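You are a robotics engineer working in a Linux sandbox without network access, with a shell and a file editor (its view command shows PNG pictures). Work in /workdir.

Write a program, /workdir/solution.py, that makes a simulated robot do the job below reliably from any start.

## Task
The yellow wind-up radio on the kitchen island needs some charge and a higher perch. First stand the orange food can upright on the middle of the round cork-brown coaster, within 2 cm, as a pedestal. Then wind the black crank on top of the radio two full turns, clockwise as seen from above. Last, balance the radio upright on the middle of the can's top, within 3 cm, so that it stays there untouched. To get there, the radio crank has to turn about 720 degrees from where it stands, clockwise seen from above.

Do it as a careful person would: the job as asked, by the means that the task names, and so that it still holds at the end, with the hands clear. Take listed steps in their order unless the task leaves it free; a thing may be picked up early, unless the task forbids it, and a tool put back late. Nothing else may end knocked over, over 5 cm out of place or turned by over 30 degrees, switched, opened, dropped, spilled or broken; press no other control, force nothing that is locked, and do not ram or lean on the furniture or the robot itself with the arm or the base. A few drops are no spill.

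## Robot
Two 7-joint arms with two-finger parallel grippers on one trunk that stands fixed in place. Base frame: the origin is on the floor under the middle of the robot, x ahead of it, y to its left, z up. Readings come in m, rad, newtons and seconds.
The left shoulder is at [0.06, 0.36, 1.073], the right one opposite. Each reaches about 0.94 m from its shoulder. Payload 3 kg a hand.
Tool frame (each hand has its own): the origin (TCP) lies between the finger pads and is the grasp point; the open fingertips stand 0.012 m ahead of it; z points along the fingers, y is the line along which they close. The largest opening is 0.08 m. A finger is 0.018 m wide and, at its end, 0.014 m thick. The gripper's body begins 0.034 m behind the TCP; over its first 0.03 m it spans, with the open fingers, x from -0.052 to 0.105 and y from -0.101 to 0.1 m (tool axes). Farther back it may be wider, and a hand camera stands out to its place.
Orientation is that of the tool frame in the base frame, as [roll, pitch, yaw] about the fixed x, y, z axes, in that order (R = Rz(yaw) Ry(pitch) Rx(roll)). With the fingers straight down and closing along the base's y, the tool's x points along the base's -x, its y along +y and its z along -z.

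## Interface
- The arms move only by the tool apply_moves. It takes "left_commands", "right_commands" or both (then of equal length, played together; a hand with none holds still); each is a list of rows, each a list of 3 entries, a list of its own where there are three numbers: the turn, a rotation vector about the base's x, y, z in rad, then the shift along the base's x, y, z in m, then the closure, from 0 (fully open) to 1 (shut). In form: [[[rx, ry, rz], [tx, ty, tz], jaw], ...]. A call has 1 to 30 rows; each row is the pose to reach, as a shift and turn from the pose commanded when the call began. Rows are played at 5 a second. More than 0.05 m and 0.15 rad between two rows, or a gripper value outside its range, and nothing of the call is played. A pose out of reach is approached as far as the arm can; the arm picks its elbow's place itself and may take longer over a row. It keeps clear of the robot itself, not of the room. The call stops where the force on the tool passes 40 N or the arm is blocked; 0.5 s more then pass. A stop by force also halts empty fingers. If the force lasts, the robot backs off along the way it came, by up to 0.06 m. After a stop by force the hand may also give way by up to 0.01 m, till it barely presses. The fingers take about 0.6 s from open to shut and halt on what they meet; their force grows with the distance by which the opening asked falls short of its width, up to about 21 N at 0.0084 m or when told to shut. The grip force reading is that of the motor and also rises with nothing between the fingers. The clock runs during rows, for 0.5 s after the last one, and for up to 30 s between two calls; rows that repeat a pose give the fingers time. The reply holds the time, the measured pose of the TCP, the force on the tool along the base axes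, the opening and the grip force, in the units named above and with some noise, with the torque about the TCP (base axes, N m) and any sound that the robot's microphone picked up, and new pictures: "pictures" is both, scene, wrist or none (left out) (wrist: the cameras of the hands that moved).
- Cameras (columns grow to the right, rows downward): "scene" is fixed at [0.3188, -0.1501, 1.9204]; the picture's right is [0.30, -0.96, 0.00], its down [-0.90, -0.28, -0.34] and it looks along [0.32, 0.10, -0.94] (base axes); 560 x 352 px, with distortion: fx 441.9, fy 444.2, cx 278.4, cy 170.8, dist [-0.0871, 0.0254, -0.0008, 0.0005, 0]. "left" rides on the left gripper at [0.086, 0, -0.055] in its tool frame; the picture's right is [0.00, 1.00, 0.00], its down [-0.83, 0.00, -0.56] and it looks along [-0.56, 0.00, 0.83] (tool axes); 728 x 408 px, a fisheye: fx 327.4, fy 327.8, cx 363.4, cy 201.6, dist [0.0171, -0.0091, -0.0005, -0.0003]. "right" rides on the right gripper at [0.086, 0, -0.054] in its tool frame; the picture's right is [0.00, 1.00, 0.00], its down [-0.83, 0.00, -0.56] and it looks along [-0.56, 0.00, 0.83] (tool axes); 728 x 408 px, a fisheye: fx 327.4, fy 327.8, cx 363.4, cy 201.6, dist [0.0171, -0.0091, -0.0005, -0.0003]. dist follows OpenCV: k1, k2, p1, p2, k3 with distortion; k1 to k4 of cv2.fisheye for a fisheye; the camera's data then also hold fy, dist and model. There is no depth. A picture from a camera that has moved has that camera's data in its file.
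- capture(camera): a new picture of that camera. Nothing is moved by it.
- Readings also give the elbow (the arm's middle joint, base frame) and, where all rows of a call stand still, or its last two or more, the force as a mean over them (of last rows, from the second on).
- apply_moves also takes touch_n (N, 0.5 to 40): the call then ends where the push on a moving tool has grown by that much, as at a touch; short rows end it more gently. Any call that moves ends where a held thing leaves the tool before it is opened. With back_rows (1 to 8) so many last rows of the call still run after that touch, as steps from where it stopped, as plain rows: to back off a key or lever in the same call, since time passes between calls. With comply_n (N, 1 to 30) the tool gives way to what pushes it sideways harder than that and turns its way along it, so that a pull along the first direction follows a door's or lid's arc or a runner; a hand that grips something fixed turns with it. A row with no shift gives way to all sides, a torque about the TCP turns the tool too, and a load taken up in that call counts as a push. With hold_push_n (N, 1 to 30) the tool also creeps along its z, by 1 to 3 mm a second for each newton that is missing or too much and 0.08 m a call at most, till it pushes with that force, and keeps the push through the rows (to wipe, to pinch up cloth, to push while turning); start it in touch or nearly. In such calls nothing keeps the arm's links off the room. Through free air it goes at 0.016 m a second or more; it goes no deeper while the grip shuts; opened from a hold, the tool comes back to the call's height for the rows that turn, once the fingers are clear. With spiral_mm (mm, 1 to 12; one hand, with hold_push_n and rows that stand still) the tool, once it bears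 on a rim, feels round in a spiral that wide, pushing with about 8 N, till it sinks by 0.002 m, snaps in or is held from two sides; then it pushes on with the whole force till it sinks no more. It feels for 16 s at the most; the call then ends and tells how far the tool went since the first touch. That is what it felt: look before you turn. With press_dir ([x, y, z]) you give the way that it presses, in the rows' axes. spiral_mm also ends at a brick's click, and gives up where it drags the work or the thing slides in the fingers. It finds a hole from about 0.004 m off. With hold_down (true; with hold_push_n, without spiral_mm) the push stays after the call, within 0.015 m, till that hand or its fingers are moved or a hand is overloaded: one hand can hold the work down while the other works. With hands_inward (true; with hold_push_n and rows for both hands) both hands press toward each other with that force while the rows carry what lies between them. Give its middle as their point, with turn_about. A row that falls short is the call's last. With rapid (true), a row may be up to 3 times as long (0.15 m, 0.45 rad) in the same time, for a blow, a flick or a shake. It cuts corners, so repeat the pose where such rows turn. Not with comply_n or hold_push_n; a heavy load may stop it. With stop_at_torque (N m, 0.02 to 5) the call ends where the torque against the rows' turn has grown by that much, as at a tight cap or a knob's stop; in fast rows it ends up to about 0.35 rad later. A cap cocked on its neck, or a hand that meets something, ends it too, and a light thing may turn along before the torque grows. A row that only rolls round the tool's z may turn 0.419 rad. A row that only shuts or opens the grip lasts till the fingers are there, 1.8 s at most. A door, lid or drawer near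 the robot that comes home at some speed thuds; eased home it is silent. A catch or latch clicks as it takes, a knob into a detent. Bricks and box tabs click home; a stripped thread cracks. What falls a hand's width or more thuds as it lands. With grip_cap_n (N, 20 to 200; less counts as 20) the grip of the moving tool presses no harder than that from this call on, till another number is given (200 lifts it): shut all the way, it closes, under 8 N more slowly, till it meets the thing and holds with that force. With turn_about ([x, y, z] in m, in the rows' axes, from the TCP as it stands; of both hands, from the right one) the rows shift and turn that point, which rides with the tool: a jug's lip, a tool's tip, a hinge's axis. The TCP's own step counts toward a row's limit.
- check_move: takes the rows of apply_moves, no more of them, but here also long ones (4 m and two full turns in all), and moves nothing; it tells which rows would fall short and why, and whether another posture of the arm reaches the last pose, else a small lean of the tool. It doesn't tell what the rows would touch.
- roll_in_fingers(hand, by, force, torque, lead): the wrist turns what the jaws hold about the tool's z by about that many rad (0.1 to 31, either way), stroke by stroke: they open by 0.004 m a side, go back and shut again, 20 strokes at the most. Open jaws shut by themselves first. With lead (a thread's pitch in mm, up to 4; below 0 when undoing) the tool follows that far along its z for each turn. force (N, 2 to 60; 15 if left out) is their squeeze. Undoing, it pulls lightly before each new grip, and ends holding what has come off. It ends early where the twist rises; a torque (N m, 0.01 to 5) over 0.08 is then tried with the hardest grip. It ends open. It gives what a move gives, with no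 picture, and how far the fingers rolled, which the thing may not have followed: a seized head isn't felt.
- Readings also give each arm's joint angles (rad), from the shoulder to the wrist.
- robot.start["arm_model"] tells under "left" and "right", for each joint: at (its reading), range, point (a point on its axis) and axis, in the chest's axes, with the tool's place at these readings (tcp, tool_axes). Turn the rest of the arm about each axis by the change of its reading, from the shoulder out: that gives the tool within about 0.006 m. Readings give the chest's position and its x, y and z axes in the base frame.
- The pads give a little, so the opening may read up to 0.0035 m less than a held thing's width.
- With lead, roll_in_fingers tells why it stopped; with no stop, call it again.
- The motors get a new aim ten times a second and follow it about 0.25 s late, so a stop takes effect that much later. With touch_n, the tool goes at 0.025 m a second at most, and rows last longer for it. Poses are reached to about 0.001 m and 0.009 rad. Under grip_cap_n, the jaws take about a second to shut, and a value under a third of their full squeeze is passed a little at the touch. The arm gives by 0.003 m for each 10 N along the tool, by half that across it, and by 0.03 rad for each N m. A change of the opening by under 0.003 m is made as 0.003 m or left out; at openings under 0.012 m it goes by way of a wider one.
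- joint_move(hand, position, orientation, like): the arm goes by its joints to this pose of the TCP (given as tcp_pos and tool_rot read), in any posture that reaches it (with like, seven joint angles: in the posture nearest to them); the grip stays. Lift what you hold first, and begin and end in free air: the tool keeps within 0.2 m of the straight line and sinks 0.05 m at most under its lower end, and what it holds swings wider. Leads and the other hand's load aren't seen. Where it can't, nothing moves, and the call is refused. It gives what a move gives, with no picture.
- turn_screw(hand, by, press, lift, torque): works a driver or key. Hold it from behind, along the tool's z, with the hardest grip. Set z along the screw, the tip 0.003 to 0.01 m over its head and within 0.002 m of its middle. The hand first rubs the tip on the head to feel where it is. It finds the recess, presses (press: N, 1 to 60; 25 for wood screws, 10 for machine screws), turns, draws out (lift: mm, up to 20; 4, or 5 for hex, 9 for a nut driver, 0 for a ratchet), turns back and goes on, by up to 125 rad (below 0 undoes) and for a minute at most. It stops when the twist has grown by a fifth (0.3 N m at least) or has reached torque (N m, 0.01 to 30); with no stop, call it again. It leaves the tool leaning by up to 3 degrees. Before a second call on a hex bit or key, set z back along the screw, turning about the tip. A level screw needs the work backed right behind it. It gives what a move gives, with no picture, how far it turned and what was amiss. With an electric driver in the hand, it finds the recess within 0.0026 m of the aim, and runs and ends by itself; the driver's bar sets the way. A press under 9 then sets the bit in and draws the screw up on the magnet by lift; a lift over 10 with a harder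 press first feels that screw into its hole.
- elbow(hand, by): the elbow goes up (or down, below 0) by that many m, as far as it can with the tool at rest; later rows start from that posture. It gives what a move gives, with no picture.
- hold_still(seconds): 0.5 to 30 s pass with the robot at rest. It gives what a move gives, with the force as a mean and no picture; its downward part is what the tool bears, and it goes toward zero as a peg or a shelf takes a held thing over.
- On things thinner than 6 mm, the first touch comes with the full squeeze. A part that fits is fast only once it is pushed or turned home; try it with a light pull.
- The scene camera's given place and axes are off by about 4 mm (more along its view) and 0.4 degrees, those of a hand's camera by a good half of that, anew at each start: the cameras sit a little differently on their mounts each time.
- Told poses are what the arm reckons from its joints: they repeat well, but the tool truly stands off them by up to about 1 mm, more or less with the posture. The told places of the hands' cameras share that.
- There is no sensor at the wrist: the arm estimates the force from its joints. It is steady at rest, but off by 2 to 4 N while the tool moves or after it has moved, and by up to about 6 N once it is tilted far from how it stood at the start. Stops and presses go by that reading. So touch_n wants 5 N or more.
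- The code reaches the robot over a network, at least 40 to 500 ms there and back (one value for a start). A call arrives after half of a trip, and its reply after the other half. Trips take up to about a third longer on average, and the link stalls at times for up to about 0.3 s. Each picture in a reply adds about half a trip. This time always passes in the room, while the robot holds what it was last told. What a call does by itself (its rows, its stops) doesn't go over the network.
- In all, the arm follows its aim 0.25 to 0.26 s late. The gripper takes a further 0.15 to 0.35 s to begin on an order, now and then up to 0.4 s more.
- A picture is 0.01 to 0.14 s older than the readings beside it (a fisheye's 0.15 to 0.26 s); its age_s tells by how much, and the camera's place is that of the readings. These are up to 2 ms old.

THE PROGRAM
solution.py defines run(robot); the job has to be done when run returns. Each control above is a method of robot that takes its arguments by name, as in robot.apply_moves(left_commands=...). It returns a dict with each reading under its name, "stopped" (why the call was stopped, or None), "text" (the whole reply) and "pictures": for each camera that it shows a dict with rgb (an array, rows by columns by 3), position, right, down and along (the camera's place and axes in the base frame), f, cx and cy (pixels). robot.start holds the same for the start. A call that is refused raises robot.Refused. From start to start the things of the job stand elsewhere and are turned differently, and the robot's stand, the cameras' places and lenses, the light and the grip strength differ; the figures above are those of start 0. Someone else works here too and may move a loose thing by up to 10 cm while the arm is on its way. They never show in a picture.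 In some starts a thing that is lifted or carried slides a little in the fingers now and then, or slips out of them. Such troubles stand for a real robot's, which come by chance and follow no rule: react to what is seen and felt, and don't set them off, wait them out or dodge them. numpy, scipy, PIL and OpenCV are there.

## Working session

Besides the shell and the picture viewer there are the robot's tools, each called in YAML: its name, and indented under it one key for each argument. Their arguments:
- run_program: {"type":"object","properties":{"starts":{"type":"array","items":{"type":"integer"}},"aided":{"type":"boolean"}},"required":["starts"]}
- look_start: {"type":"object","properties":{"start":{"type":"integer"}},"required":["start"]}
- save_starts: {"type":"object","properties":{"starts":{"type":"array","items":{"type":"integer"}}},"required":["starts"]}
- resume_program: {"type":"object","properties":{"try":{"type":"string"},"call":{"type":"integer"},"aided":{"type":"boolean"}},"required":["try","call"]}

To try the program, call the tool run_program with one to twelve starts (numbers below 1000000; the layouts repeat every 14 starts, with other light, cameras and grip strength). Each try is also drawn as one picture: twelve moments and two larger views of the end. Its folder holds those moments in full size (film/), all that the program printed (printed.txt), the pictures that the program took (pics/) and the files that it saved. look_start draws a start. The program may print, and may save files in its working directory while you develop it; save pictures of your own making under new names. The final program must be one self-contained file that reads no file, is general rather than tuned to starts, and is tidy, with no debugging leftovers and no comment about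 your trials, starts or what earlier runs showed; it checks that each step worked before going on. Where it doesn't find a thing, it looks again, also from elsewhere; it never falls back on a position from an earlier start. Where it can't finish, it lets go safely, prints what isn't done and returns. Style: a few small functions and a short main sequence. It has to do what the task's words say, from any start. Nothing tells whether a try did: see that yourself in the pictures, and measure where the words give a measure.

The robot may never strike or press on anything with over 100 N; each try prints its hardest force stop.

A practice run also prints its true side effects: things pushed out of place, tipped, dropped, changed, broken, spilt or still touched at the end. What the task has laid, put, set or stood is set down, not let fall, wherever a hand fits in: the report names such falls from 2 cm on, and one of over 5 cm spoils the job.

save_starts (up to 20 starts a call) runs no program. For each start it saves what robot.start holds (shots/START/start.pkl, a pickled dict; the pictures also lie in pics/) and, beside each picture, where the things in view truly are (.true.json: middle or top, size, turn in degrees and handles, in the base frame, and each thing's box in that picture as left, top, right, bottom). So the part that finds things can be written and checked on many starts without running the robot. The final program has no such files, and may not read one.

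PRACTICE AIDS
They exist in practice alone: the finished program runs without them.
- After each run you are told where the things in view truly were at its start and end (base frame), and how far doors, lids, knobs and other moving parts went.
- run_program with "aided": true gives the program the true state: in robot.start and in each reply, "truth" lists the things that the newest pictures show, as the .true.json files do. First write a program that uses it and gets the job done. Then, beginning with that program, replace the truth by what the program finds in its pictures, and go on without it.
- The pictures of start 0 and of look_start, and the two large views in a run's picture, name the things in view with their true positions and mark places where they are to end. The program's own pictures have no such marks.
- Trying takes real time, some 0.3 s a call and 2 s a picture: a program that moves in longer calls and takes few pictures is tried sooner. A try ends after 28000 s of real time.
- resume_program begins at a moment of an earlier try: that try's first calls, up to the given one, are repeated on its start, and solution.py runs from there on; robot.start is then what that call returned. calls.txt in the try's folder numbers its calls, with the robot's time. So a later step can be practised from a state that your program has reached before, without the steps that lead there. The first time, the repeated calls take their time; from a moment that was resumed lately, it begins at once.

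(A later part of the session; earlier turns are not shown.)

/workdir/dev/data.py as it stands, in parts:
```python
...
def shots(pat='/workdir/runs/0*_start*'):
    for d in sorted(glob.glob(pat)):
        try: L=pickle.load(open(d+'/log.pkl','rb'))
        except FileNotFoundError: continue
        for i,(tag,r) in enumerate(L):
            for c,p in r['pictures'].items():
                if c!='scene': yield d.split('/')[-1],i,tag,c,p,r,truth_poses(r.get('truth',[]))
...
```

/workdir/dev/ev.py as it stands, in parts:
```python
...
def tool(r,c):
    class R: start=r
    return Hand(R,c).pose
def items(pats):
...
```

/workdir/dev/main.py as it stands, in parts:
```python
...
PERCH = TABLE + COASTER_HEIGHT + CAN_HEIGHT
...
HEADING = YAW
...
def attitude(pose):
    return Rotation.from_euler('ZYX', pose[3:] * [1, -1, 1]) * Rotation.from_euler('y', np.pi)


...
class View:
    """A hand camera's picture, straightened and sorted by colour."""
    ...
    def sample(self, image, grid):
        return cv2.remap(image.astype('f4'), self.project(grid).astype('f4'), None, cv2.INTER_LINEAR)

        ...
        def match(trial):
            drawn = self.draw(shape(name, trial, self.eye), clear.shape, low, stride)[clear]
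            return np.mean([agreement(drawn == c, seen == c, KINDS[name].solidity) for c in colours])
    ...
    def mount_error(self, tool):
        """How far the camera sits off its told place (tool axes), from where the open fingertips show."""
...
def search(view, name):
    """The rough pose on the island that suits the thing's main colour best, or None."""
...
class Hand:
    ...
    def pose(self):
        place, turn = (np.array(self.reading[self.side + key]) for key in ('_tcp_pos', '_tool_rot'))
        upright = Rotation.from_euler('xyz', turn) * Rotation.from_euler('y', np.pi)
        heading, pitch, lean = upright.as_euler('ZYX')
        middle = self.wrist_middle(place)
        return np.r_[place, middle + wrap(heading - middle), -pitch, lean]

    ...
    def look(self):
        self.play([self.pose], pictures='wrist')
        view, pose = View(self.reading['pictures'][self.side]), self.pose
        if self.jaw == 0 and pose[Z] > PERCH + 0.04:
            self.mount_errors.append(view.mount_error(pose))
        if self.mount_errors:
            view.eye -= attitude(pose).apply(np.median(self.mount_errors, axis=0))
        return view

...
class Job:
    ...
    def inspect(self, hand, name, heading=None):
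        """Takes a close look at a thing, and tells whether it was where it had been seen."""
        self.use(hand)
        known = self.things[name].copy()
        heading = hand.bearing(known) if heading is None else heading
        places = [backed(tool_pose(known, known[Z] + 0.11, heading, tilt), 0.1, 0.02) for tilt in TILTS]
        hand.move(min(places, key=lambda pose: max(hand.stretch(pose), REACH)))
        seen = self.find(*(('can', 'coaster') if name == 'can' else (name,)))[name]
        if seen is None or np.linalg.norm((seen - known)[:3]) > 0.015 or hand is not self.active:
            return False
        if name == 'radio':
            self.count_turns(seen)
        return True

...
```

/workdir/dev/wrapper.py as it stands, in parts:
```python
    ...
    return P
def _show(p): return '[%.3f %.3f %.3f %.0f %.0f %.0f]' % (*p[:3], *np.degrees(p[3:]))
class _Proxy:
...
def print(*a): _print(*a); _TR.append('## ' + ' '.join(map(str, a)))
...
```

```bash
cd /workdir; cut -c1-230 runs/014_start0/trace.txt
```

```text
1 2.8 r park [ 0.44 -0.41  1.3 ] F[-0.7 -1.5 -0.1] w0.08
2 5.6 l park [0.441 0.409 1.299] F[ 1.4 -1.8 -0.9] w0.08
3 6.4 r find/look [ 0.44  -0.411  1.3  ] F[-0.5  0.6 -0.4] w0.08 pic0 ca[0.592 -0.059 0.910 0 0 0] co[0.726 0.085 0.910 0 0 0] ra[0.770 -0.195 0.910 -90 0 -0]
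      fit can 0.74 [0.592 -0.059 0.913 0 0 0] err[0.3 -0.2 3.0 0.0 0.0 0.0]
      fit coaster 0.60 [0.716 0.079 0.910 0 0 0] err[-10.2 -6.2 0.0 0.0 0.0 0.0]
      fit radio 0.60 [0.774 -0.197 0.910 89 0 -183] err[4.4 -1.6 0.0 -0.8 0.0 -2.9]
4 7.7 r stand_can/inspect/use/park [ 0.44  -0.409  1.3  ] F[-0.5  0.5 -0.4] w0.08
5 11.8 l stand_can/inspect [ 0.576 -0.047  1.124] F[ 1.1  0.5 -0.7] w0.08
6 12.7 l stand_can/inspect/find/look [ 0.576 -0.046  1.123] F[ 0.8  0.3 -0.7] w0.08 pic1 ca[0.592 -0.059 0.910 0 0 0] co[0.726 0.085 0.910 0 0 0] ra[0.770 -0.195 0.910 -90 0 -0]
      fit can 0.87 [0.590 -0.057 0.913 0 0 0] err[-1.7 1.7 3.0 0.0 0.0 0.0]
      fit can 0.87 [0.590 -0.058 0.913 0 0 0] err[-1.7 1.5 3.0 0.0 0.0 0.0]
      fit coaster 0.97 [0.727 0.088 0.910 0 0 0] err[1.2 2.8 0.0 0.0 0.0 0.0]
      fit coaster 0.97 [0.727 0.088 0.910 0 0 0] err[1.2 2.8 0.0 0.0 0.0 0.0]
7 13.9 l stand_can/take/go [ 0.591 -0.057  1.077] F[ 0.8  0.8 -0.8] w0.08
8 18.0 l stand_can/take [ 0.59  -0.058  0.996] F[-0.1  0.4  1. ] w0.08
9 18.8 l stand_can/take/look [ 0.59  -0.058  0.996] F[-0.2  0.4  0.7] w0.08 pic2 ca[0.592 -0.059 0.910 0 0 0] co[0.726 0.085 0.910 0 0 0] ra[0.770 -0.195 0.910 -90 0 -0]
      fit can 0.78 [0.591 -0.058 0.913 0 0 0] err[-1.3 1.2 3.0 0.0 0.0 0.0]
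10 20.4 l stand_can/take/grip [ 0.59  -0.058  0.996] F[0.8 1.4 0.8] w0.0735
11 21.6 l stand_can/lift/go [ 0.589 -0.058  1.031] F[-1.3  1.3 -6. ] w0.0735
12 22.4 l stand_can/lift/look [ 0.589 -0.058  1.03 ] F[-1.3  1.2 -5.9] w0.0735 pic3 ca[0.591 -0.059 0.945 0 0 0] co[0.726 0.085 0.910 0 0 0] ra[0.770 -0.195 0.910 -90 0 -0]
      fit can 0.87 [0.590 -0.057 0.952 0 0 0] err[-0.7 1.7 7.0 0.0 0.0 0.0]
13 25.2 l stand_can/carry/go [0.591 0.087 1.031] F[ 0.2 -1.5 -4.9] w0.0735
14 27.8 l stand_can/carry/go [0.727 0.088 1.031] F[-1.1  0.9 -3.7] w0.0735
15 28.6 l stand_can/look [0.727 0.088 1.031] F[-0.9  0.9 -3.8] w0.0735 pic4 ca[0.729 0.087 0.944 0 1 0] co[0.726 0.085 0.910 0 0 0] ra[0.770 -0.195 0.910 -90 0 -0]
      fit coaster 0.97 [0.725 0.086 0.910 0 0 0] err[-1.3 1.0 0.0 0.0 0.0 0.0]
      fit coaster 0.96 [0.725 0.086 0.910 0 0 0] err[-1.3 1.0 0.0 0.0 0.0 0.0]
16 31.4 l stand_can/set_down [0.728 0.088 1.002] F[-0.6  0.  -1.3] w0.0735 STOP stopped in row 10 (left hand): the force on the tool changed by as muc
17 32.6 l stand_can/set_down [0.728 0.088 1.002] F[-0.2  0.  -0.5] w0.0735 STOP stopped in row 3 (left hand): the force on the tool changed by as much
18 33.9 l stand_can/release [0.727 0.088 1.002] F[0.1 0.  1.6] w0.08
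19 35.7 l stand_can/release [0.726 0.088 1.082] F[-0.4  1.2  0. ] w0.08
20 36.8 l stand_can/inspect [0.709 0.095 1.123] F[-1.2  1.1 -0.8] w0.08
21 37.6 l stand_can/inspect/find/look [0.709 0.095 1.123] F[-1.4  1.1 -0.6] w0.08 pic5 ca[0.729 0.087 0.916 0 0 0] co[0.726 0.085 0.910 0 0 0] ra[0.770 -0.195 0.910 -90 0 -0]
      fit can 0.86 [0.730 0.087 0.913 0 0 0] err[0.7 -0.2 -3.0 0.0 0.0 0.0]
      fit can 0.86 [0.730 0.087 0.913 0 0 0] err[0.7 -0.3 -3.0 0.0 0.0 0.0]
      fit coaster 0.96 [0.726 0.086 0.910 0 0 0] err[-0.3 0.9 0.0 0.0 0.0 0.0]
      fit coaster 0.96 [0.726 0.086 0.910 0 0 0] err[-0.3 0.9 0.0 0.0 0.0 0.0]
22 40.9 l draw_radio_near/inspect/use/park [0.44  0.411 1.3  ] F[-1.6 -0.4  2.4] w0.08
23 44.3 r draw_radio_near/inspect [ 0.755 -0.201  1.12 ] F[-1.  -2.   0.8] w0.08
24 45.1 r draw_radio_near/inspect/find/look [ 0.755 -0.201  1.12 ] F[-0.6 -2.   1. ] w0.08 pic6 ca[0.729 0.087 0.916 0 0 0] co[0.726 0.085 0.910 0 0 0] ra[0.770 -0.195 0.910 -90 0 -0]
      fit radio 0.71 [0.771 -0.196 0.910 91 0 -182] err[0.7 -1.3 0.0 0.7 0.0 -2.0]
      fit radio 0.25 [0.774 -0.196 0.910 6 0 100] err[4.2 -1.4 0.0 -83.5 0.0 -79.7]
25 46.6 r draw_radio_near/take_knob/take/go [ 0.773 -0.244  1.116] F[-1.  -1.4 -0.1] w0.08
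26 50.4 r draw_radio_near/take_knob/take [ 0.773 -0.244  1.036] F[ 0.1 -1.6  1. ] w0.08
27 51.2 r draw_radio_near/take_knob/take/look [ 0.773 -0.244  1.037] F[ 0.1 -1.6  0.8] w0.08 pic7 ca[0.729 0.087 0.916 0 0 0] co[0.726 0.085 0.910 0 0 0] ra[0.770 -0.195 0.910 -90 0 -0]
      fit radio 0.72 [0.770 -0.195 0.910 -89 0 -2] err[-0.1 -0.5 0.0 0.7 0.0 -2.0]
28 53.2 r draw_radio_near/take_knob/take/grip [ 0.774 -0.244  1.037] F[ 0.2 -0.5  1. ] w0.0174
29 55.8 r draw_radio_near/go [ 0.663 -0.244  1.037] F[ 1.2 -0.4  3. ] w0.0174
30 57.8 r draw_radio_near/go [ 0.662 -0.165  1.037] F[-0.2 -3.8  4.2] w0.0174
31 60.5 r draw_radio_near/release [ 0.662 -0.165  1.037] F[-0.1 -1.8 -0.2] w0.08
32 62.3 r draw_radio_near/release [ 0.663 -0.164  1.116] F[-0.5 -0.8 -0.4] w0.08
33 68.9 r wind_crank/inspect [ 0.679 -0.115  1.12 ] F[-2.2 -1.8  0. ] w0.08
34 70.0 r wind_crank/inspect [ 0.679 -0.112  1.12 ] F[-0.4 -1.2 -0.5] w0.08
35 70.8 r wind_crank/inspect/find/look [ 0.679 -0.112  1.12 ] F[-0.3 -1.6 -0.5] w0.08 pic8 ca[0.729 0.087 0.916 0 0 0] co[0.726 0.085 0.910 0 0 0] ra[0.660 -0.118 0.910 -77 0 14]
      fit radio 0.68 [0.661 -0.117 0.910 103 0 -167] err[0.8 0.7 0.0 -0.3 0.0 -0.5]
      fit radio 0.68 [0.661 -0.117 0.910 -77 0 13] err[1.0 0.8 0.0 0.0 0.0 -0.2]
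36 72.2 r wind_crank/take_knob/take/go [ 0.66  -0.165  1.116] F[-1.3 -1.6  0.1] w0.08
37 76.1 r wind_crank/take_knob/take [ 0.66  -0.166  1.036] F[-1.  -0.9  1. ] w0.08
38 76.9 r wind_crank/take_knob/take/look [ 0.66  -0.166  1.036] F[-1.  -0.8  1.1] w0.08 pic9 ca[0.729 0.087 0.916 0 0 0] co[0.726 0.085 0.910 0 0 0] ra[0.660 -0.118 0.910 -77 0 14]
      fit radio 0.59 [0.661 -0.116 0.910 -77 0 13] err[0.5 1.5 0.0 -0.3 0.0 -0.5]
39 78.8 r wind_crank/take_knob/take/grip [ 0.66  -0.166  1.036] F[-1.  -0.7  1.1] w0.0174
40 85.5 r wind_crank [ 0.653 -0.069  1.036] F[-3.9  1.   0.4] w0.0174
41 88.9 r wind_crank [ 0.707 -0.101  1.036] F[-0.8  0.8 -0.6] w0.0174
42 90.7 r wind_crank/release [ 0.707 -0.101  1.036] F[-0.7  0.1 -0.7] w0.08
43 92.5 r wind_crank/release [ 0.707 -0.101  1.116] F[-1.2 -1.4  0. ] w0.08
44 99.1 r wind_crank/inspect [ 0.689 -0.109  1.119] F[-1.1 -0.7  0. ] w0.08
45 102.5 r wind_crank/inspect [ 0.681 -0.113  1.12 ] F[-0.9 -0.7  0.7] w0.08
46 103.3 r wind_crank/inspect/find/look [ 0.681 -0.113  1.12 ] F[-0.9 -1.1  0.4] w0.08 pic10 ca[0.729 0.087 0.916 0 0 0] co[0.726 0.085 0.910 0 0 0] ra[0.663 -0.121 0.910 -82 0 255]
      fit radio 0.74 [0.661 -0.119 0.910 99 0 75] err[-2.2 2.0 0.0 0.8 0.0 -0.0]
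      fit radio 0.75 [0.660 -0.119 0.910 -81 0 255] err[-2.6 1.9 0.0 0.7 0.0 0.4]
47 104.8 r wind_crank/take_knob/take/go [ 0.704 -0.101  1.116] F[-0.5 -1.2 -0.1] w0.08
48 108.6 r wind_crank/take_knob/take [ 0.705 -0.1    1.036] F[-1.4 -1.3  0.2] w0.08
49 109.4 r wind_crank/take_knob/take/look [ 0.705 -0.1    1.036] F[-1.  -1.2  0.2] w0.08 pic11 ca[0.729 0.087 0.916 0 0 0] co[0.726 0.085 0.910 0 0 0] ra[0.663 -0.121 0.910 -82 0 255]
      fit radio 0.51 [0.660 -0.119 0.910 -81 0 255] err[-2.8 2.0 0.0 0.7 0.0 0.4]
50 111.4 r wind_crank/take_knob/take/grip [ 0.705 -0.1    1.036] F[-1.  -1.5  0.3] w0.0174
51 118.0 r wind_crank [ 0.619 -0.146  1.036] F[-1.9 -4.9  0.2] w0.0174
52 121.4 r wind_crank [ 0.627 -0.084  1.036] F[-4.1 -4.2  0.7] w0.0174
53 123.2 r wind_crank/release [ 0.627 -0.083  1.036] F[-2.1 -2.9 -0.1] w0.08
54 125.1 r wind_crank/release [ 0.627 -0.084  1.116] F[-0.6 -1.2  0.1] w0.08
55 131.7 r wind_crank/inspect [ 0.663 -0.104  1.119] F[-0.9 -0.3  0.7] w0.08
56 135.2 r wind_crank/inspect [ 0.68  -0.114  1.119] F[-0.9 -1.2  0.3] w0.08
57 136.0 r wind_crank/inspect/find/look [ 0.68  -0.114  1.119] F[-1.1 -1.7  0.2] w0.08 pic12 ca[0.729 0.087 0.916 0 0 0] co[0.726 0.085 0.910 0 0 0] ra[0.660 -0.117 0.910 -85 0 501]
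      fit radio 0.65 [0.654 -0.118 0.910 95 0 -40] err[-6.2 -0.7 0.0 -0.0 0.0 -0.4]
      fit radio 0.65 [0.654 -0.118 0.910 -85 0 500] err[-5.9 -0.7 0.0 0.1 0.0 -0.4]
58 137.8 r wind_crank/take_knob/take/go [ 0.619 -0.084  1.117] F[-1.4 -0.9  0.3] w0.08
59 141.8 r wind_crank/take_knob/take [ 0.621 -0.084  1.036] F[-1.5 -1.7  1.1] w0.08
60 142.7 r wind_crank/take_knob/take/look [ 0.621 -0.084  1.036] F[-1.3 -1.7  1.1] w0.08 pic13 ca[0.729 0.087 0.916 0 0 0] co[0.726 0.085 0.910 0 0 0] ra[0.660 -0.117 0.910 -85 0 501]
      fit radio 0.60 [0.655 -0.119 0.910 -85 0 500] err[-5.4 -1.9 0.0 -0.0 0.0 -0.4]
61 144.7 r wind_crank/take_knob/take/grip [ 0.621 -0.084  1.036] F[-0.8 -1.4  1.1] w0.0174
62 151.3 r wind_crank [ 0.692 -0.146  1.036] F[-0.9 -2.3  1.3] w0.0174
63 153.7 r wind_crank [ 0.655 -0.166  1.036] F[ 1.1 -3.4  1.2] w0.0174
64 155.7 r wind_crank/release [ 0.655 -0.165  1.036] F[-0.4 -1.5  0.9] w0.08
65 157.5 r wind_crank/release [ 0.656 -0.165  1.117] F[-1.1 -0.7 -0.3] w0.08
66 164.2 r wind_crank/inspect [ 0.669 -0.126  1.118] F[-0.9 -0.8  0.5] w0.08
67 166.6 r wind_crank/inspect [ 0.674 -0.113  1.12 ] F[-0.7 -0.8  1.2] w0.08
68 167.4 r wind_crank/inspect/find/look [ 0.673 -0.113  1.121] F[-0.8 -0.5  0.7] w0.08 pic14 ca[0.729 0.087 0.916 0 0 0] co[0.726 0.085 0.910 0 0 0] ra[0.646 -0.114 0.910 -92 0 714]
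      fit radio 0.65 [0.640 -0.113 0.910 88 0 173] err[-6.4 1.2 0.0 0.4 0.0 -0.9]
      fit radio 0.65 [0.640 -0.113 0.910 -92 0 713] err[-6.4 1.2 0.0 0.5 0.0 -1.1]
69 174.5 r perch_radio/inspect/use/park [ 0.448 -0.401  1.294] F[-0.4 -0.2  0.1] w0.08
70 175.3 r perch_radio/inspect/use/park [ 0.44  -0.409  1.3  ] F[-1.4 -0.8  0.4] w0.08
71 179.1 l perch_radio/inspect [0.711 0.094 1.123] F[-1.6  0.   1.4] w0.08
72 179.9 l perch_radio/inspect/find/look [0.711 0.094 1.123] F[-1.4  0.6  0.5] w0.08 pic15 ca[0.729 0.087 0.916 0 0 0] co[0.726 0.085 0.910 0 0 0] ra[0.646 -0.114 0.910 -92 0 714]
      fit can 0.86 [0.730 0.087 0.913 0 0 0] err[0.7 -0.3 -3.0 0.0 0.0 0.0]
      fit can 0.86 [0.730 0.087 0.913 0 0 0] err[0.8 -0.1 -3.0 0.0 0.0 0.0]
      fit coaster 0.96 [0.726 0.086 0.910 0 0 0] err[-0.2 0.6 0.0 0.0 0.0 0.0]
      fit coaster 0.96 [0.726 0.086 0.910 0 0 0] err[-0.2 1.0 0.0 0.0 0.0 0.0]
73 183.2 l perch_radio/inspect [ 0.638 -0.093  1.12 ] F[-0.5 -0.3  0.8] w0.08
74 184.0 l perch_radio/inspect/find/look [ 0.638 -0.093  1.12 ] F[-0.6  0.1  0.6] w0.08 pic16 ca[0.729 0.087 0.916 0 0 0] co[0.726 0.085 0.910 0 0 0] ra[0.646 -0.114 0.910 -92 0 714]
      fit radio 0.79 [0.647 -0.112 0.910 88 0 174] err[0.9 1.6 0.0 0.3 0.0 -0.3]
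      fit radio 0.79 [0.646 -0.112 0.910 -91 0 714] err[0.3 1.5 0.0 1.2 0.0 0.2]
75 188.9 l wind_crank/inspect/use/park [0.441 0.409 1.3  ] F[ 0.9  1.9 -0.5] w0.08
76 195.5 r wind_crank/inspect [ 0.659 -0.117  1.126] F[-1.5 -1.4  1.2] w0.08
77 196.3 r wind_crank/inspect [ 0.666 -0.107  1.12 ] F[-1.  -1.7  0.9] w0.08
78 197.1 r wind_crank/inspect/find/look [ 0.666 -0.109  1.12 ] F[-0.9 -2.   0.2] w0.08 pic17 ca[0.729 0.087 0.916 0 0 0] co[0.726 0.085 0.910 0 0 0] ra[0.646 -0.114 0.910 -92 0 714]
      fit radio 0.66 [0.639 -0.111 0.910 89 0 -186] err[-6.8 3.3 0.0 0.9 0.0 -0.0]
      fit radio 0.66 [0.640 -0.111 0.910 -92 0 714] err[-6.2 3.4 0.0 0.4 0.0 0.3]
79 198.7 r wind_crank/take_knob/take/go [ 0.643 -0.158  1.116] F[-0.7 -0.9  0.9] w0.08
80 202.5 r wind_crank/take_knob/take [ 0.643 -0.159  1.036] F[-0.1 -1.4  1.3] w0.08
81 203.3 r wind_crank/take_knob/take/look [ 0.643 -0.159  1.036] F[-0.1 -1.5  1.1] w0.08 pic18 ca[0.729 0.087 0.916 0 0 0] co[0.726 0.085 0.910 0 0 0] ra[0.646 -0.114 0.910 -92 0 714]
      fit radio 0.54 [0.640 -0.109 0.910 -91 0 714] err[-6.2 4.7 0.0 0.9 0.0 -0.0]
82 205.3 r wind_crank/take_knob/take/grip [ 0.643 -0.16   1.036] F[-1.5 -4.   1.2] w0.0174
83 206.5 r wind_crank [ 0.636 -0.159  1.036] F[ 0.4 -1.1  1.4] w0.0174
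84 208.4 r wind_crank/release [ 0.636 -0.159  1.036] F[-0.1 -0.9  0.8] w0.08
85 210.2 r wind_crank/release [ 0.635 -0.159  1.116] F[-1.3 -0.9  0.4] w0.08
86 211.2 r wind_crank/inspect [ 0.659 -0.105  1.121] F[-1.1 -2.3  0.4] w0.08
87 212.1 r wind_crank/inspect/find/look [ 0.659 -0.105  1.12 ] F[-1.6 -1.5 -0.2] w0.08 pic19 ca[0.729 0.087 0.916 0 0 0] co[0.726 0.085 0.910 0 0 0] ra[0.645 -0.110 0.910 -92 0 723]
      fit radio 0.66 [0.641 -0.106 0.910 89 0 183] err[-3.7 4.4 0.0 0.9 0.0 0.1]
      fit radio 0.66 [0.641 -0.106 0.910 -91 0 723] err[-3.6 4.5 0.0 0.7 0.0 0.1]
88 219.2 r perch_radio/inspect/use/park [ 0.447 -0.401  1.293] F[-1.8  0.3 -0.2] w0.08
89 220.0 r perch_radio/inspect/use/park [ 0.441 -0.409  1.301] F[ 0.2 -1.4 -0.1] w0.08
90 224.6 l perch_radio/inspect [0.711 0.096 1.123] F[0.9 0.5 0.5] w0.08
91 225.4 l perch_radio/inspect/find/look [0.711 0.096 1.123] F[1.  0.6 0.3] w0.08 pic20 ca[0.729 0.087 0.916 0 0 0] co[0.726 0.085 0.910 0 0 0] ra[0.645 -0.110 0.910 -92 0 723]
      fit can 0.85 [0.729 0.087 0.913 0 0 0] err[0.5 0.2 -3.0 0.0 0.0 0.0]
      fit can 0.85 [0.730 0.087 0.913 0 0 0] err[0.6 -0.1 -3.0 0.0 0.0 0.0]
      fit coaster 0.96 [0.726 0.086 0.910 0 0 0] err[-0.5 0.9 0.0 0.0 0.0 0.0]
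      fit coaster 0.96 [0.726 0.086 0.910 0 0 0] err[-0.5 0.9 0.0 0.0 0.0 0.0]
92 229.1 l perch_radio/inspect [ 0.642 -0.086  1.119] F[ 0.2  0.4 -2.5] w0.08
93 229.9 l perch_radio/inspect/find/look [ 0.642 -0.086  1.12 ] F[ 0.2  0.2 -2.1] w0.08 pic21 ca[0.729 0.087 0.916 0 0 0] co[0.726 0.085 0.910 0 0 0] ra[0.645 -0.110 0.910 -92 0 723]
      fit radio 0.80 [0.647 -0.109 0.910 88 0 184] err[1.8 0.9 0.0 0.5 0.0 1.5]
      fit radio 0.80 [0.646 -0.108 0.910 -92 0 723] err[1.4 1.6 0.0 0.4 0.0 -0.2]
94 231.7 l perch_radio/take/go [ 0.647 -0.087  1.067] F[0.1 0.3 0.3] w0.08
95 235.7 l perch_radio/take [ 0.646 -0.103  0.987] F[-0.9 -0.1  1.8] w0.08
96 236.5 l perch_radio/take/look [ 0.646 -0.103  0.987] F[-0.7  0.   1.7] w0.08 pic22 ca[0.729 0.087 0.916 0 0 0] co[0.726 0.085 0.910 0 0 0] ra[0.645 -0.110 0.910 -92 0 723]
      fit radio 0.76 [0.646 -0.112 0.910 -92 0 723] err[1.4 -1.6 0.0 0.4 0.0 -0.2]
97 238.1 l perch_radio/take/grip [ 0.646 -0.103  0.987] F[-2.2  0.8  2.5] w0.071
98 239.5 l perch_radio/lift/go [ 0.647 -0.103  1.04 ] F[-1.3  1.   0.2] w0.0499 STOP stopped in row 5 (left hand): the held thing left the tool; the comman
## Trying again: the left hand lost its hold
99 240.9 l let_go/release [ 0.646 -0.103  1.04 ] F[-2.   0.9  0.4] w0.08
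100 242.9 l let_go/release [ 0.648 -0.086  1.118] F[-0.5 -0.7  1.4] w0.08
101 246.6 l perch_radio/inspect [0.711 0.094 1.123] F[ 0.   1.  -0.7] w0.08
102 247.4 l perch_radio/inspect/find/look [0.71  0.095 1.123] F[-0.3  0.6 -1. ] w0.08 pic23 ca[0.729 0.087 0.916 0 0 0] co[0.726 0.085 0.910 0 0 0] ra[0.644 -0.109 0.910 -91 0 722]
      fit can 0.86 [0.730 0.087 0.913 0 0 0] err[0.6 -0.3 -3.0 0.0 0.0 0.0]
      fit can 0.86 [0.730 0.087 0.913 0 0 0] err[0.8 -0.0 -3.0 0.0 0.0 0.0]
      fit coaster 0.96 [0.726 0.086 0.910 0 0 0] err[-0.3 0.6 0.0 0.0 0.0 0.0]
      fit coaster 0.96 [0.726 0.086 0.910 0 0 0] err[-0.3 0.6 0.0 0.0 0.0 0.0]
103 250.9 l perch_radio/inspect [ 0.647 -0.088  1.119] F[-0.2  0.3  0.2] w0.08
104 251.7 l perch_radio/inspect/find/look [ 0.647 -0.088  1.119] F[-0.1  0.1  0.8] w0.08 pic24 ca[0.729 0.087 0.916 0 0 0] co[0.726 0.085 0.910 0 0 0] ra[0.644 -0.109 0.910 -91 0 722]
      fit radio 0.82 [0.646 -0.107 0.910 89 0 182] err[1.5 1.7 0.0 0.1 0.0 -0.1]
      fit radio 0.82 [0.646 -0.107 0.910 -91 0 723] err[1.9 1.8 0.0 -0.0 0.0 1.7]
105 253.4 l perch_radio/take/go [ 0.645 -0.086  1.067] F[0.2 1.4 1.3] w0.08
106 257.4 l perch_radio/take [ 0.646 -0.103  0.987] F[0.3 0.6 0.4] w0.08
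107 258.2 l perch_radio/take/look [ 0.646 -0.103  0.987] F[0.3 0.7 0.4] w0.08 pic25 ca[0.729 0.087 0.916 0 0 0] co[0.726 0.085 0.910 0 0 0] ra[0.644 -0.109 0.910 -91 0 722]
      fit radio 0.74 [0.645 -0.110 0.910 -91 0 722] err[0.7 -1.0 0.0 0.1 0.0 -0.1]
108 259.8 l perch_radio/take/grip [ 0.646 -0.102  0.988] F[ 1.4 -0.5  0.2] w0.071
109 262.8 l perch_radio/lift/go [ 0.646 -0.103  1.13 ] F[-1.1  0.1 -7. ] w0.071
110 263.7 l perch_radio/lift/look [ 0.646 -0.103  1.131] F[-0.9  0.1 -6.8] w0.071 pic26 ca[0.729 0.087 0.916 0 0 0] co[0.726 0.085 0.910 0 0 0] ra[0.645 -0.110 1.053 -91 0 722]
      fit radio 0.81 [0.646 -0.107 1.058 -91 -1 722] err[0.5 2.7 5.1 0.1 -0.5 -0.1]
111 267.6 l perch_radio/go [0.729 0.092 1.131] F[-0.5  0.5 -8. ] w0.0707
112 268.4 r perch_radio/look [ 0.44 -0.41  1.3 ] F[ 0.2 -0.6  0. ] w0.08 pic27 ca[0.729 0.087 0.916 0 0 0] co[0.726 0.085 0.910 0 0 0] ra[0.728 0.082 1.046 -90 6 722]
      fit can 0.82 [0.740 0.093 0.913 0 0 0] err[11.1 5.5 -3.0 0.0 0.0 0.0]
      fit can 0.82 [0.739 0.094 0.913 0 0 0] err[9.6 7.2 -3.0 0.0 0.0 0.0]
113 270.8 l perch_radio/set_down [0.73  0.092 1.11 ] F[ 0.  -0.1 -6.1] w0.0707 STOP stopped in row 8 (left hand): the force on the tool changed by as much
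114 272.0 l perch_radio/set_down [0.73  0.092 1.11 ] F[-0.3 -0.6 -2.5] w0.0707 STOP stopped in row 3 (left hand): the force on the tool changed by as much
115 273.4 l perch_radio/release [0.73  0.092 1.11 ] F[ 0.2 -1.2  2. ] w0.08
116 275.2 l perch_radio/release [0.729 0.109 1.188] F[ 0.5 -0.1 -0.1] w0.08
117 278.8 l perch_radio/park [0.441 0.409 1.299] F[ 1.  -1.1  0.9] w0.08
118 279.6 l perch_radio/find/look [0.441 0.41  1.3  ] F[ 0.9 -1.2  0.7] w0.08 pic28 ca[0.729 0.086 0.916 0 0 0] co[0.726 0.085 0.910 0 0 0] ra[0.728 0.085 1.026 -90 0 722]
      fit radio 0.36 [0.937 -0.196 0.910 36 0 94] err[209.4 -281.1 -116.0 -54.4 0.0 -87.9]
      fit radio 0.56 [0.730 0.083 1.026 -87 0 723] err[2.2 -1.6 0.0 2.6 0.0 1.2]
119 281.9 l park [0.44 0.41 1.3 ] F[ 1.4 -1.7  0.5] w0.08
## Done: the wound radio stands on the can on the coaster
```

View /workdir/runs/014_start0/film.png

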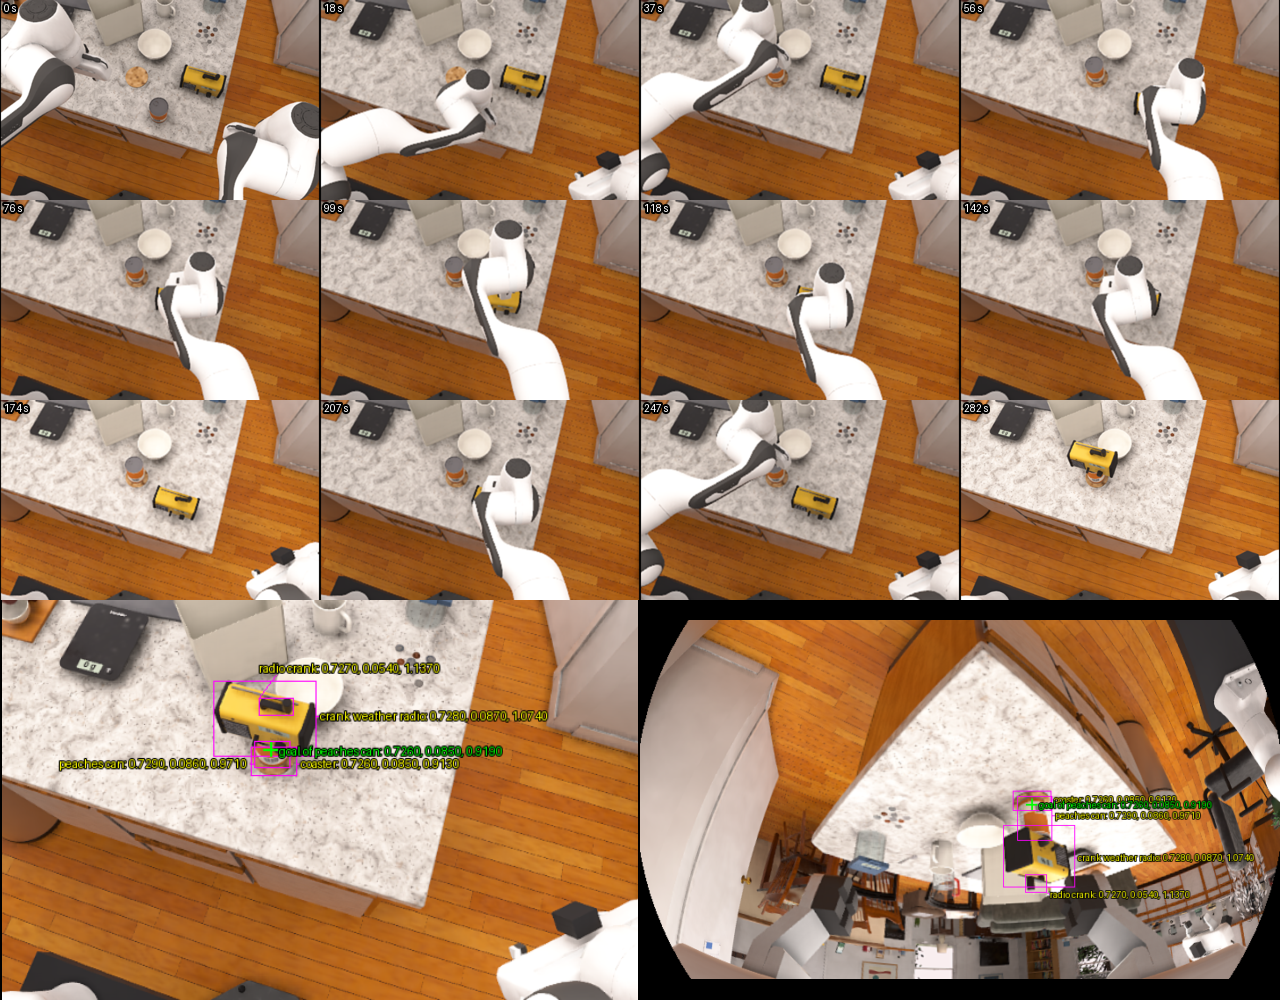

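```bash
cd /workdir/dev; cat > me.py <<'EOF'
import ev,sys; from main import *; import data
np.set_printoptions(precision=1,suppress=True,linewidth=170)
for d,i,tag,c,p,r,P in data.shots('/workdir/runs/'+sys.argv[1]):
    t=ev.tool(r,c)
    if r[c+'_grip_width']>0.079 and t[2]>PERCH+0.04: print(d,i,c,tag[:22],View(p).mount_error(t)[:2]*1e3)
EOF
python me.py '014*' | sort -k1,1 -k3,3 -s; python show.py radio 014_start0:8:r 014_start0:12:r 014_start0:14:r
```

```text
014_start0 1 left stand_can/inspect/find [-2.5  3.6]
014_start0 5 left stand_can/inspect/find [-2.4  3.7]
014_start0 15 left perch_radio/inspect/fi [-2.4  3.4]
014_start0 16 left perch_radio/inspect/fi [-2.2  3.4]
014_start0 20 left perch_radio/inspect/fi [-2.5  3.4]
014_start0 21 left perch_radio/inspect/fi [-2.2  3.6]
014_start0 23 left perch_radio/inspect/fi [-2.5  3.3]
014_start0 24 left perch_radio/inspect/fi [-2.4  3.6]
014_start0 28 left perch_radio/find/look [-2.2  3.6]
014_start0 0 right find/look [-1.3 -1.8]
014_start0 6 right draw_radio_near/inspec [-1.4 -1.9]
014_start0 8 right wind_crank/inspect/fin [5.  2.8]
014_start0 10 right wind_crank/inspect/fin [5.3 5. ]
014_start0 12 right wind_crank/inspect/fin [ 5.2 -1.6]
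014_start0 14 right wind_crank/inspect/fin [5.9 3.3]
014_start0 17 right wind_crank/inspect/fin [-1.3  3.3]
014_start0 19 right wind_crank/inspect/fin [-1.5  3.2]
014_start0 27 right perch_radio/look [-1.4 -2.1]
014_start3 1 left stand_can/inspect/find [ 1.4 -1.3]
014_start3 5 left stand_can/inspect/find [ 1.1 -1.3]
014_start3 7 left stand_can/inspect/find [ 1.1 -1.3]
014_start3 11 left stand_can/inspect/find [ 1.4 -1.4]
014_start3 21 left perch_radio/inspect/fi [ 1.4 -1.1]
014_start3 22 left perch_radio/inspect/fi [ 1.1 -1.3]
014_start3 26 left perch_radio/find/look [ 1.4 -1.6]
014_start3 0 right find/look [ 0.7 -2.8]
014_start3 2 right stand_can/inspect/find [ 0.7 -2.8]
014_start3 6 right stand_can/inspect/find [ 0.7 -2.8]
014_start3 12 right draw_radio_near/inspec [ 0.6 -3.1]
014_start3 14 right wind_crank/inspect/fin [6.4 1.9]
014_start3 16 right wind_crank/inspect/fin [-3.8  2.1]
014_start3 18 right wind_crank/inspect/fin [-4.2  2.1]
014_start3 20 right wind_crank/inspect/fin [-2.5  2.2]
014_start3 25 right perch_radio/look [ 0.8 -3.1]Traceback (most recent call last):
  File "/workdir/dev/show.py", line 18, in <module>
    q=search(v,name,P[name][2]); m,q=fit(v,name,q,KINDS[name].free) if q is not None else (0,P[name])
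TypeError: search() takes 2 positional arguments but 3 were given
```

```bash
cd /workdir/dev; sed -i 's/search(v,name,P\[name\]\[2\])/search(v,name)/' show.py; cat > me.py <<'EOF'
import ev,sys; from main import *; import data, itertools
np.set_printoptions(precision=1,suppress=True,linewidth=170)
def me(self, tool):
    along, across = np.arange(-0.02, 0.018, 0.0002), np.linspace(-0.07, 0.07, 701)
    grid = np.stack(np.meshgrid(along, across, 0.012), -1)[:, :, 0]
    shade = np.clip(self.sample(self.shade, tool[:3] + grid @ attitude(tool).as_matrix().T), 0.3, 0.5)
    mirrored = cv2.matchTemplate(shade[:270], shade[::-1][50:220].copy(), cv2.TM_CCOEFF_NORMED)
    tips = cv2.GaussianBlur(shade[(abs(across) > 0.045) & (abs(across) < 0.052)], (9, 9), 0).mean(0)
    return np.array([0.7 * (along[np.diff(tips).argmax()] - 0.008)*1e3, 0.1 * (mirrored.argmax() - 50), 100*mirrored.max(),np.cos(tool[3])*100])
G={}
for pat in sys.argv[1].split(','):
  for d,i,tag,c,p,r,P in data.shots('/workdir/runs/'+pat):
    t=ev.tool(r,c)
    if r[c+'_grip_width']>0.079 and t[2]>PERCH+0.04: G.setdefault((d,c),[]).append(me(View(p),t))
good=[];bad=[]
for k,v in G.items():
    v=np.array(v); ref=np.median(v[v[:,3]>-30][:,:2],0)
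    for e in v: (good if np.abs(e[:2]-ref).max()<0.8 else bad).append(np.r_[e[:2]-ref,e[2:]])
good,bad=np.array(good),np.array(bad)
print(len(good),np.percentile(good[:,2],[0,5,10,25,50,75]))
print(bad[np.argsort(-bad[:,2])][:14])
EOF
python me.py '010*,013*,014*'
```

```text
332 [18.1 57.1 58.5 59.3 74.2 94.7]
[[  1.5   0.1  69.8 -99.1]
 [  1.8   0.1  69.6 -99.9]
 [  0.   -1.3  48.8 100. ]
 [ -0.1  -1.1  40.3 -93.5]
 [  2.    5.2  37.6 -95. ]
 [ -4.5   4.9  36.5 -98.1]
 [  5.7   4.7  35.8 -98.1]
 [ -4.9   4.9  35.8 -98.2]
 [ -3.2   5.   35.4 -98.1]
 [  0.    7.2  32.2 -94.6]
 [-15.3   4.8  30.3 -97. ]
 [  6.6   0.3  29.1 -97.5]
 [  6.4   4.7  27.2 -97.5]
 [  7.3   5.2  25.8 -97.5]]
```

```bash
cd /workdir/dev; python - <<'EOF'
s=open('main.py').read()
s=s.replace("""        if self.jaw == 0 and pose[Z] > PERCH + 0.04:
""","""        if self.jaw == 0 and pose[Z] > PERCH + 0.04 and np.cos(pose[HEADING]) > -0.4:    # fingertips against the top
""")
s=s.replace("np.linalg.norm((seen - known)[:3]) > 0.015","np.linalg.norm((seen - known)[:3]) > 0.025")
open('main.py','w').write(s)
EOF
cat > tr.py <<'EOF'
"""tr.py RUNGLOB : condensed traces"""
import sys,glob,re
for d in sorted(glob.glob('/workdir/runs/'+sys.argv[1])):
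    try: L=open(d+'/trace.txt').read().split('\n')
    except FileNotFoundError: continue
    print('=====',d[14:]); best={}; last=None
    def flush():
        global best,last
        if last is not None:
            out=' '.join(f'{k[:2]} {m:.2f}{e}' for k,(m,e) in best.items()); print(last,out)
        best={}; last=None
    for l in L:
        m=re.match(r'\s+fit (\w+) ([\d.]+) (\[.*?\])(?: err(\[.*\]))?',l)
        if m:
            e=m[4] or m[3]
            if m[4]:
                v=[float(x) for x in m[4][1:-1].split()]; e='[%.0f %.0f'%tuple(v[:2])+(' z%.0f'%v[2] if abs(v[2])>3.5 else '')+(' %.0f %.0f %.0f'%tuple(v[3:]) if m[1]=='radio' else '')+']'
            if float(m[2])>best.get(m[1],(-1,))[0]: best[m[1]]=(float(m[2]),e)
            continue
        flush(); p=l.split()
        if ' pic' in l:
            tag=p[3].replace('/find/look','').replace('/look','').replace('stand_can','SC').replace('draw_radio_near','DR').replace('wind_crank','WC').replace('perch_radio','PR').replace('/take_knob','')
            ra=re.search(r'ra(\[.*?\])',l); ca=re.search(r'ca(\[.*?\])',l)
            t=(ra[1] if ra and tag[:2]!='SC' else ca[1] if ca else '')
            last=f"{p[0]}{p[2]} p{re.search(r'pic(\d+)',l)[1]} {tag} {t}"
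        elif l.startswith('##') or '!!' in l or ('STOP' in l and 'set_down' not in l): print(l[:170])
    flush()
EOF
cd ..; cat dev/main.py dev/wrapper.py > solution.py; python dev/tr.py 014_start3
```

```text
===== 014_start3
3r p0 find [0.767 -0.223 0.910 -90 0 -0] ca 0.58[4 0] co 0.77[3 0] ra 0.56[-0 -3 -2 0 -0]
6l p1 SC/inspect [0.655 -0.134 0.910 0 0 0] ca 0.80[-1 1] co 0.02[167 -505]
7r p2 SC/inspect [0.655 -0.134 0.910 0 0 0] co 0.77[3 -1]
10l p3 SC/take [0.655 -0.134 0.910 0 0 0] ca 0.85[1 -0]
13l p4 SC/lift [0.656 -0.134 0.945 0 0 0] ca 0.81[-2 1 z4]
14 28.8 l stand_can/carry/go [0.654 0.018 1.033] F[-0.9  0.1  0.9] w0.053 STOP stopped in row 11 (left hand): the held thing left the tool; the comma
## Trying again: the left hand lost its hold
18l p5 SC/inspect [0.654 -0.017 0.910 0 0 0] ca 0.76[-0 -0] co 0.02[176 -503]
19r p6 SC/inspect [0.654 -0.017 0.910 0 0 0] co 0.81[-4 -19]
21l p7 SC/inspect [0.654 -0.017 0.910 0 0 0] ca 0.89[-1 1] co 0.93[-1 -3]
24l p8 SC/take [0.654 -0.017 0.910 0 0 0] ca 0.89[0 1]
27l p9 SC/lift [0.653 -0.016 0.944 0 0 0] ca 0.89[0 0]
30l p10 SC [0.758 0.251 0.944 0 1 0] co 0.93[0 0]
36l p11 SC/inspect [0.759 0.252 0.916 0 0 0] ca 0.89[1 1] co 0.91[0 0]
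39r p12 DR/inspect [0.767 -0.223 0.910 -90 0 -0] ra 0.69[2 -0 0 0 -1]
42r p13 DR/take [0.767 -0.223 0.910 -90 0 -0] ra 0.71[0 0 0 0 -1]
50r p14 WC/inspect [0.637 -0.144 0.910 -74 0 14] ra 0.65[-1 1 -0 0 -0]
53r p15 WC/take [0.637 -0.144 0.910 -74 0 14] ra 0.61[-1 1 -0 0 -0]
61r p16 WC/inspect [0.636 -0.143 0.910 -79 0 258] ra 0.72[0 1 -0 0 0]
64r p17 WC/take [0.636 -0.143 0.910 -79 0 258] ra 0.54[-1 1 -0 0 0]
72r p18 WC/inspect [0.636 -0.142 0.910 -82 0 505] ra 0.61[-1 1 1 0 -0]
75r p19 WC/take [0.636 -0.142 0.910 -82 0 505] ra 0.60[0 0 1 0 -2]
83r p20 WC/inspect [0.634 -0.140 0.910 -83 0 725] ra 0.63[-1 3 1 0 0]
87l p21 PR/inspect [0.634 -0.140 0.910 -83 0 725] ca 0.90[1 1] co 0.90[0 0]
89l p22 PR/inspect [0.634 -0.140 0.910 -83 0 725] ra 0.80[-0 -0 1 0 0]
92l p23 PR/take [0.634 -0.140 0.910 -83 0 725] ra 0.77[1 -2 1 0 0]
95l p24 PR/lift [0.634 -0.140 1.054 -83 0 725] ra 0.78[-0 -0 1 1 0]
97r p25 PR [0.760 0.255 1.053 -90 0 725] ca 0.53[10 15]
103l p26 PR [0.760 0.254 1.026 -90 0 725] ra 0.55[-3 -3 8 0 4]
## Done: the wound radio stands on the can on the coaster
```

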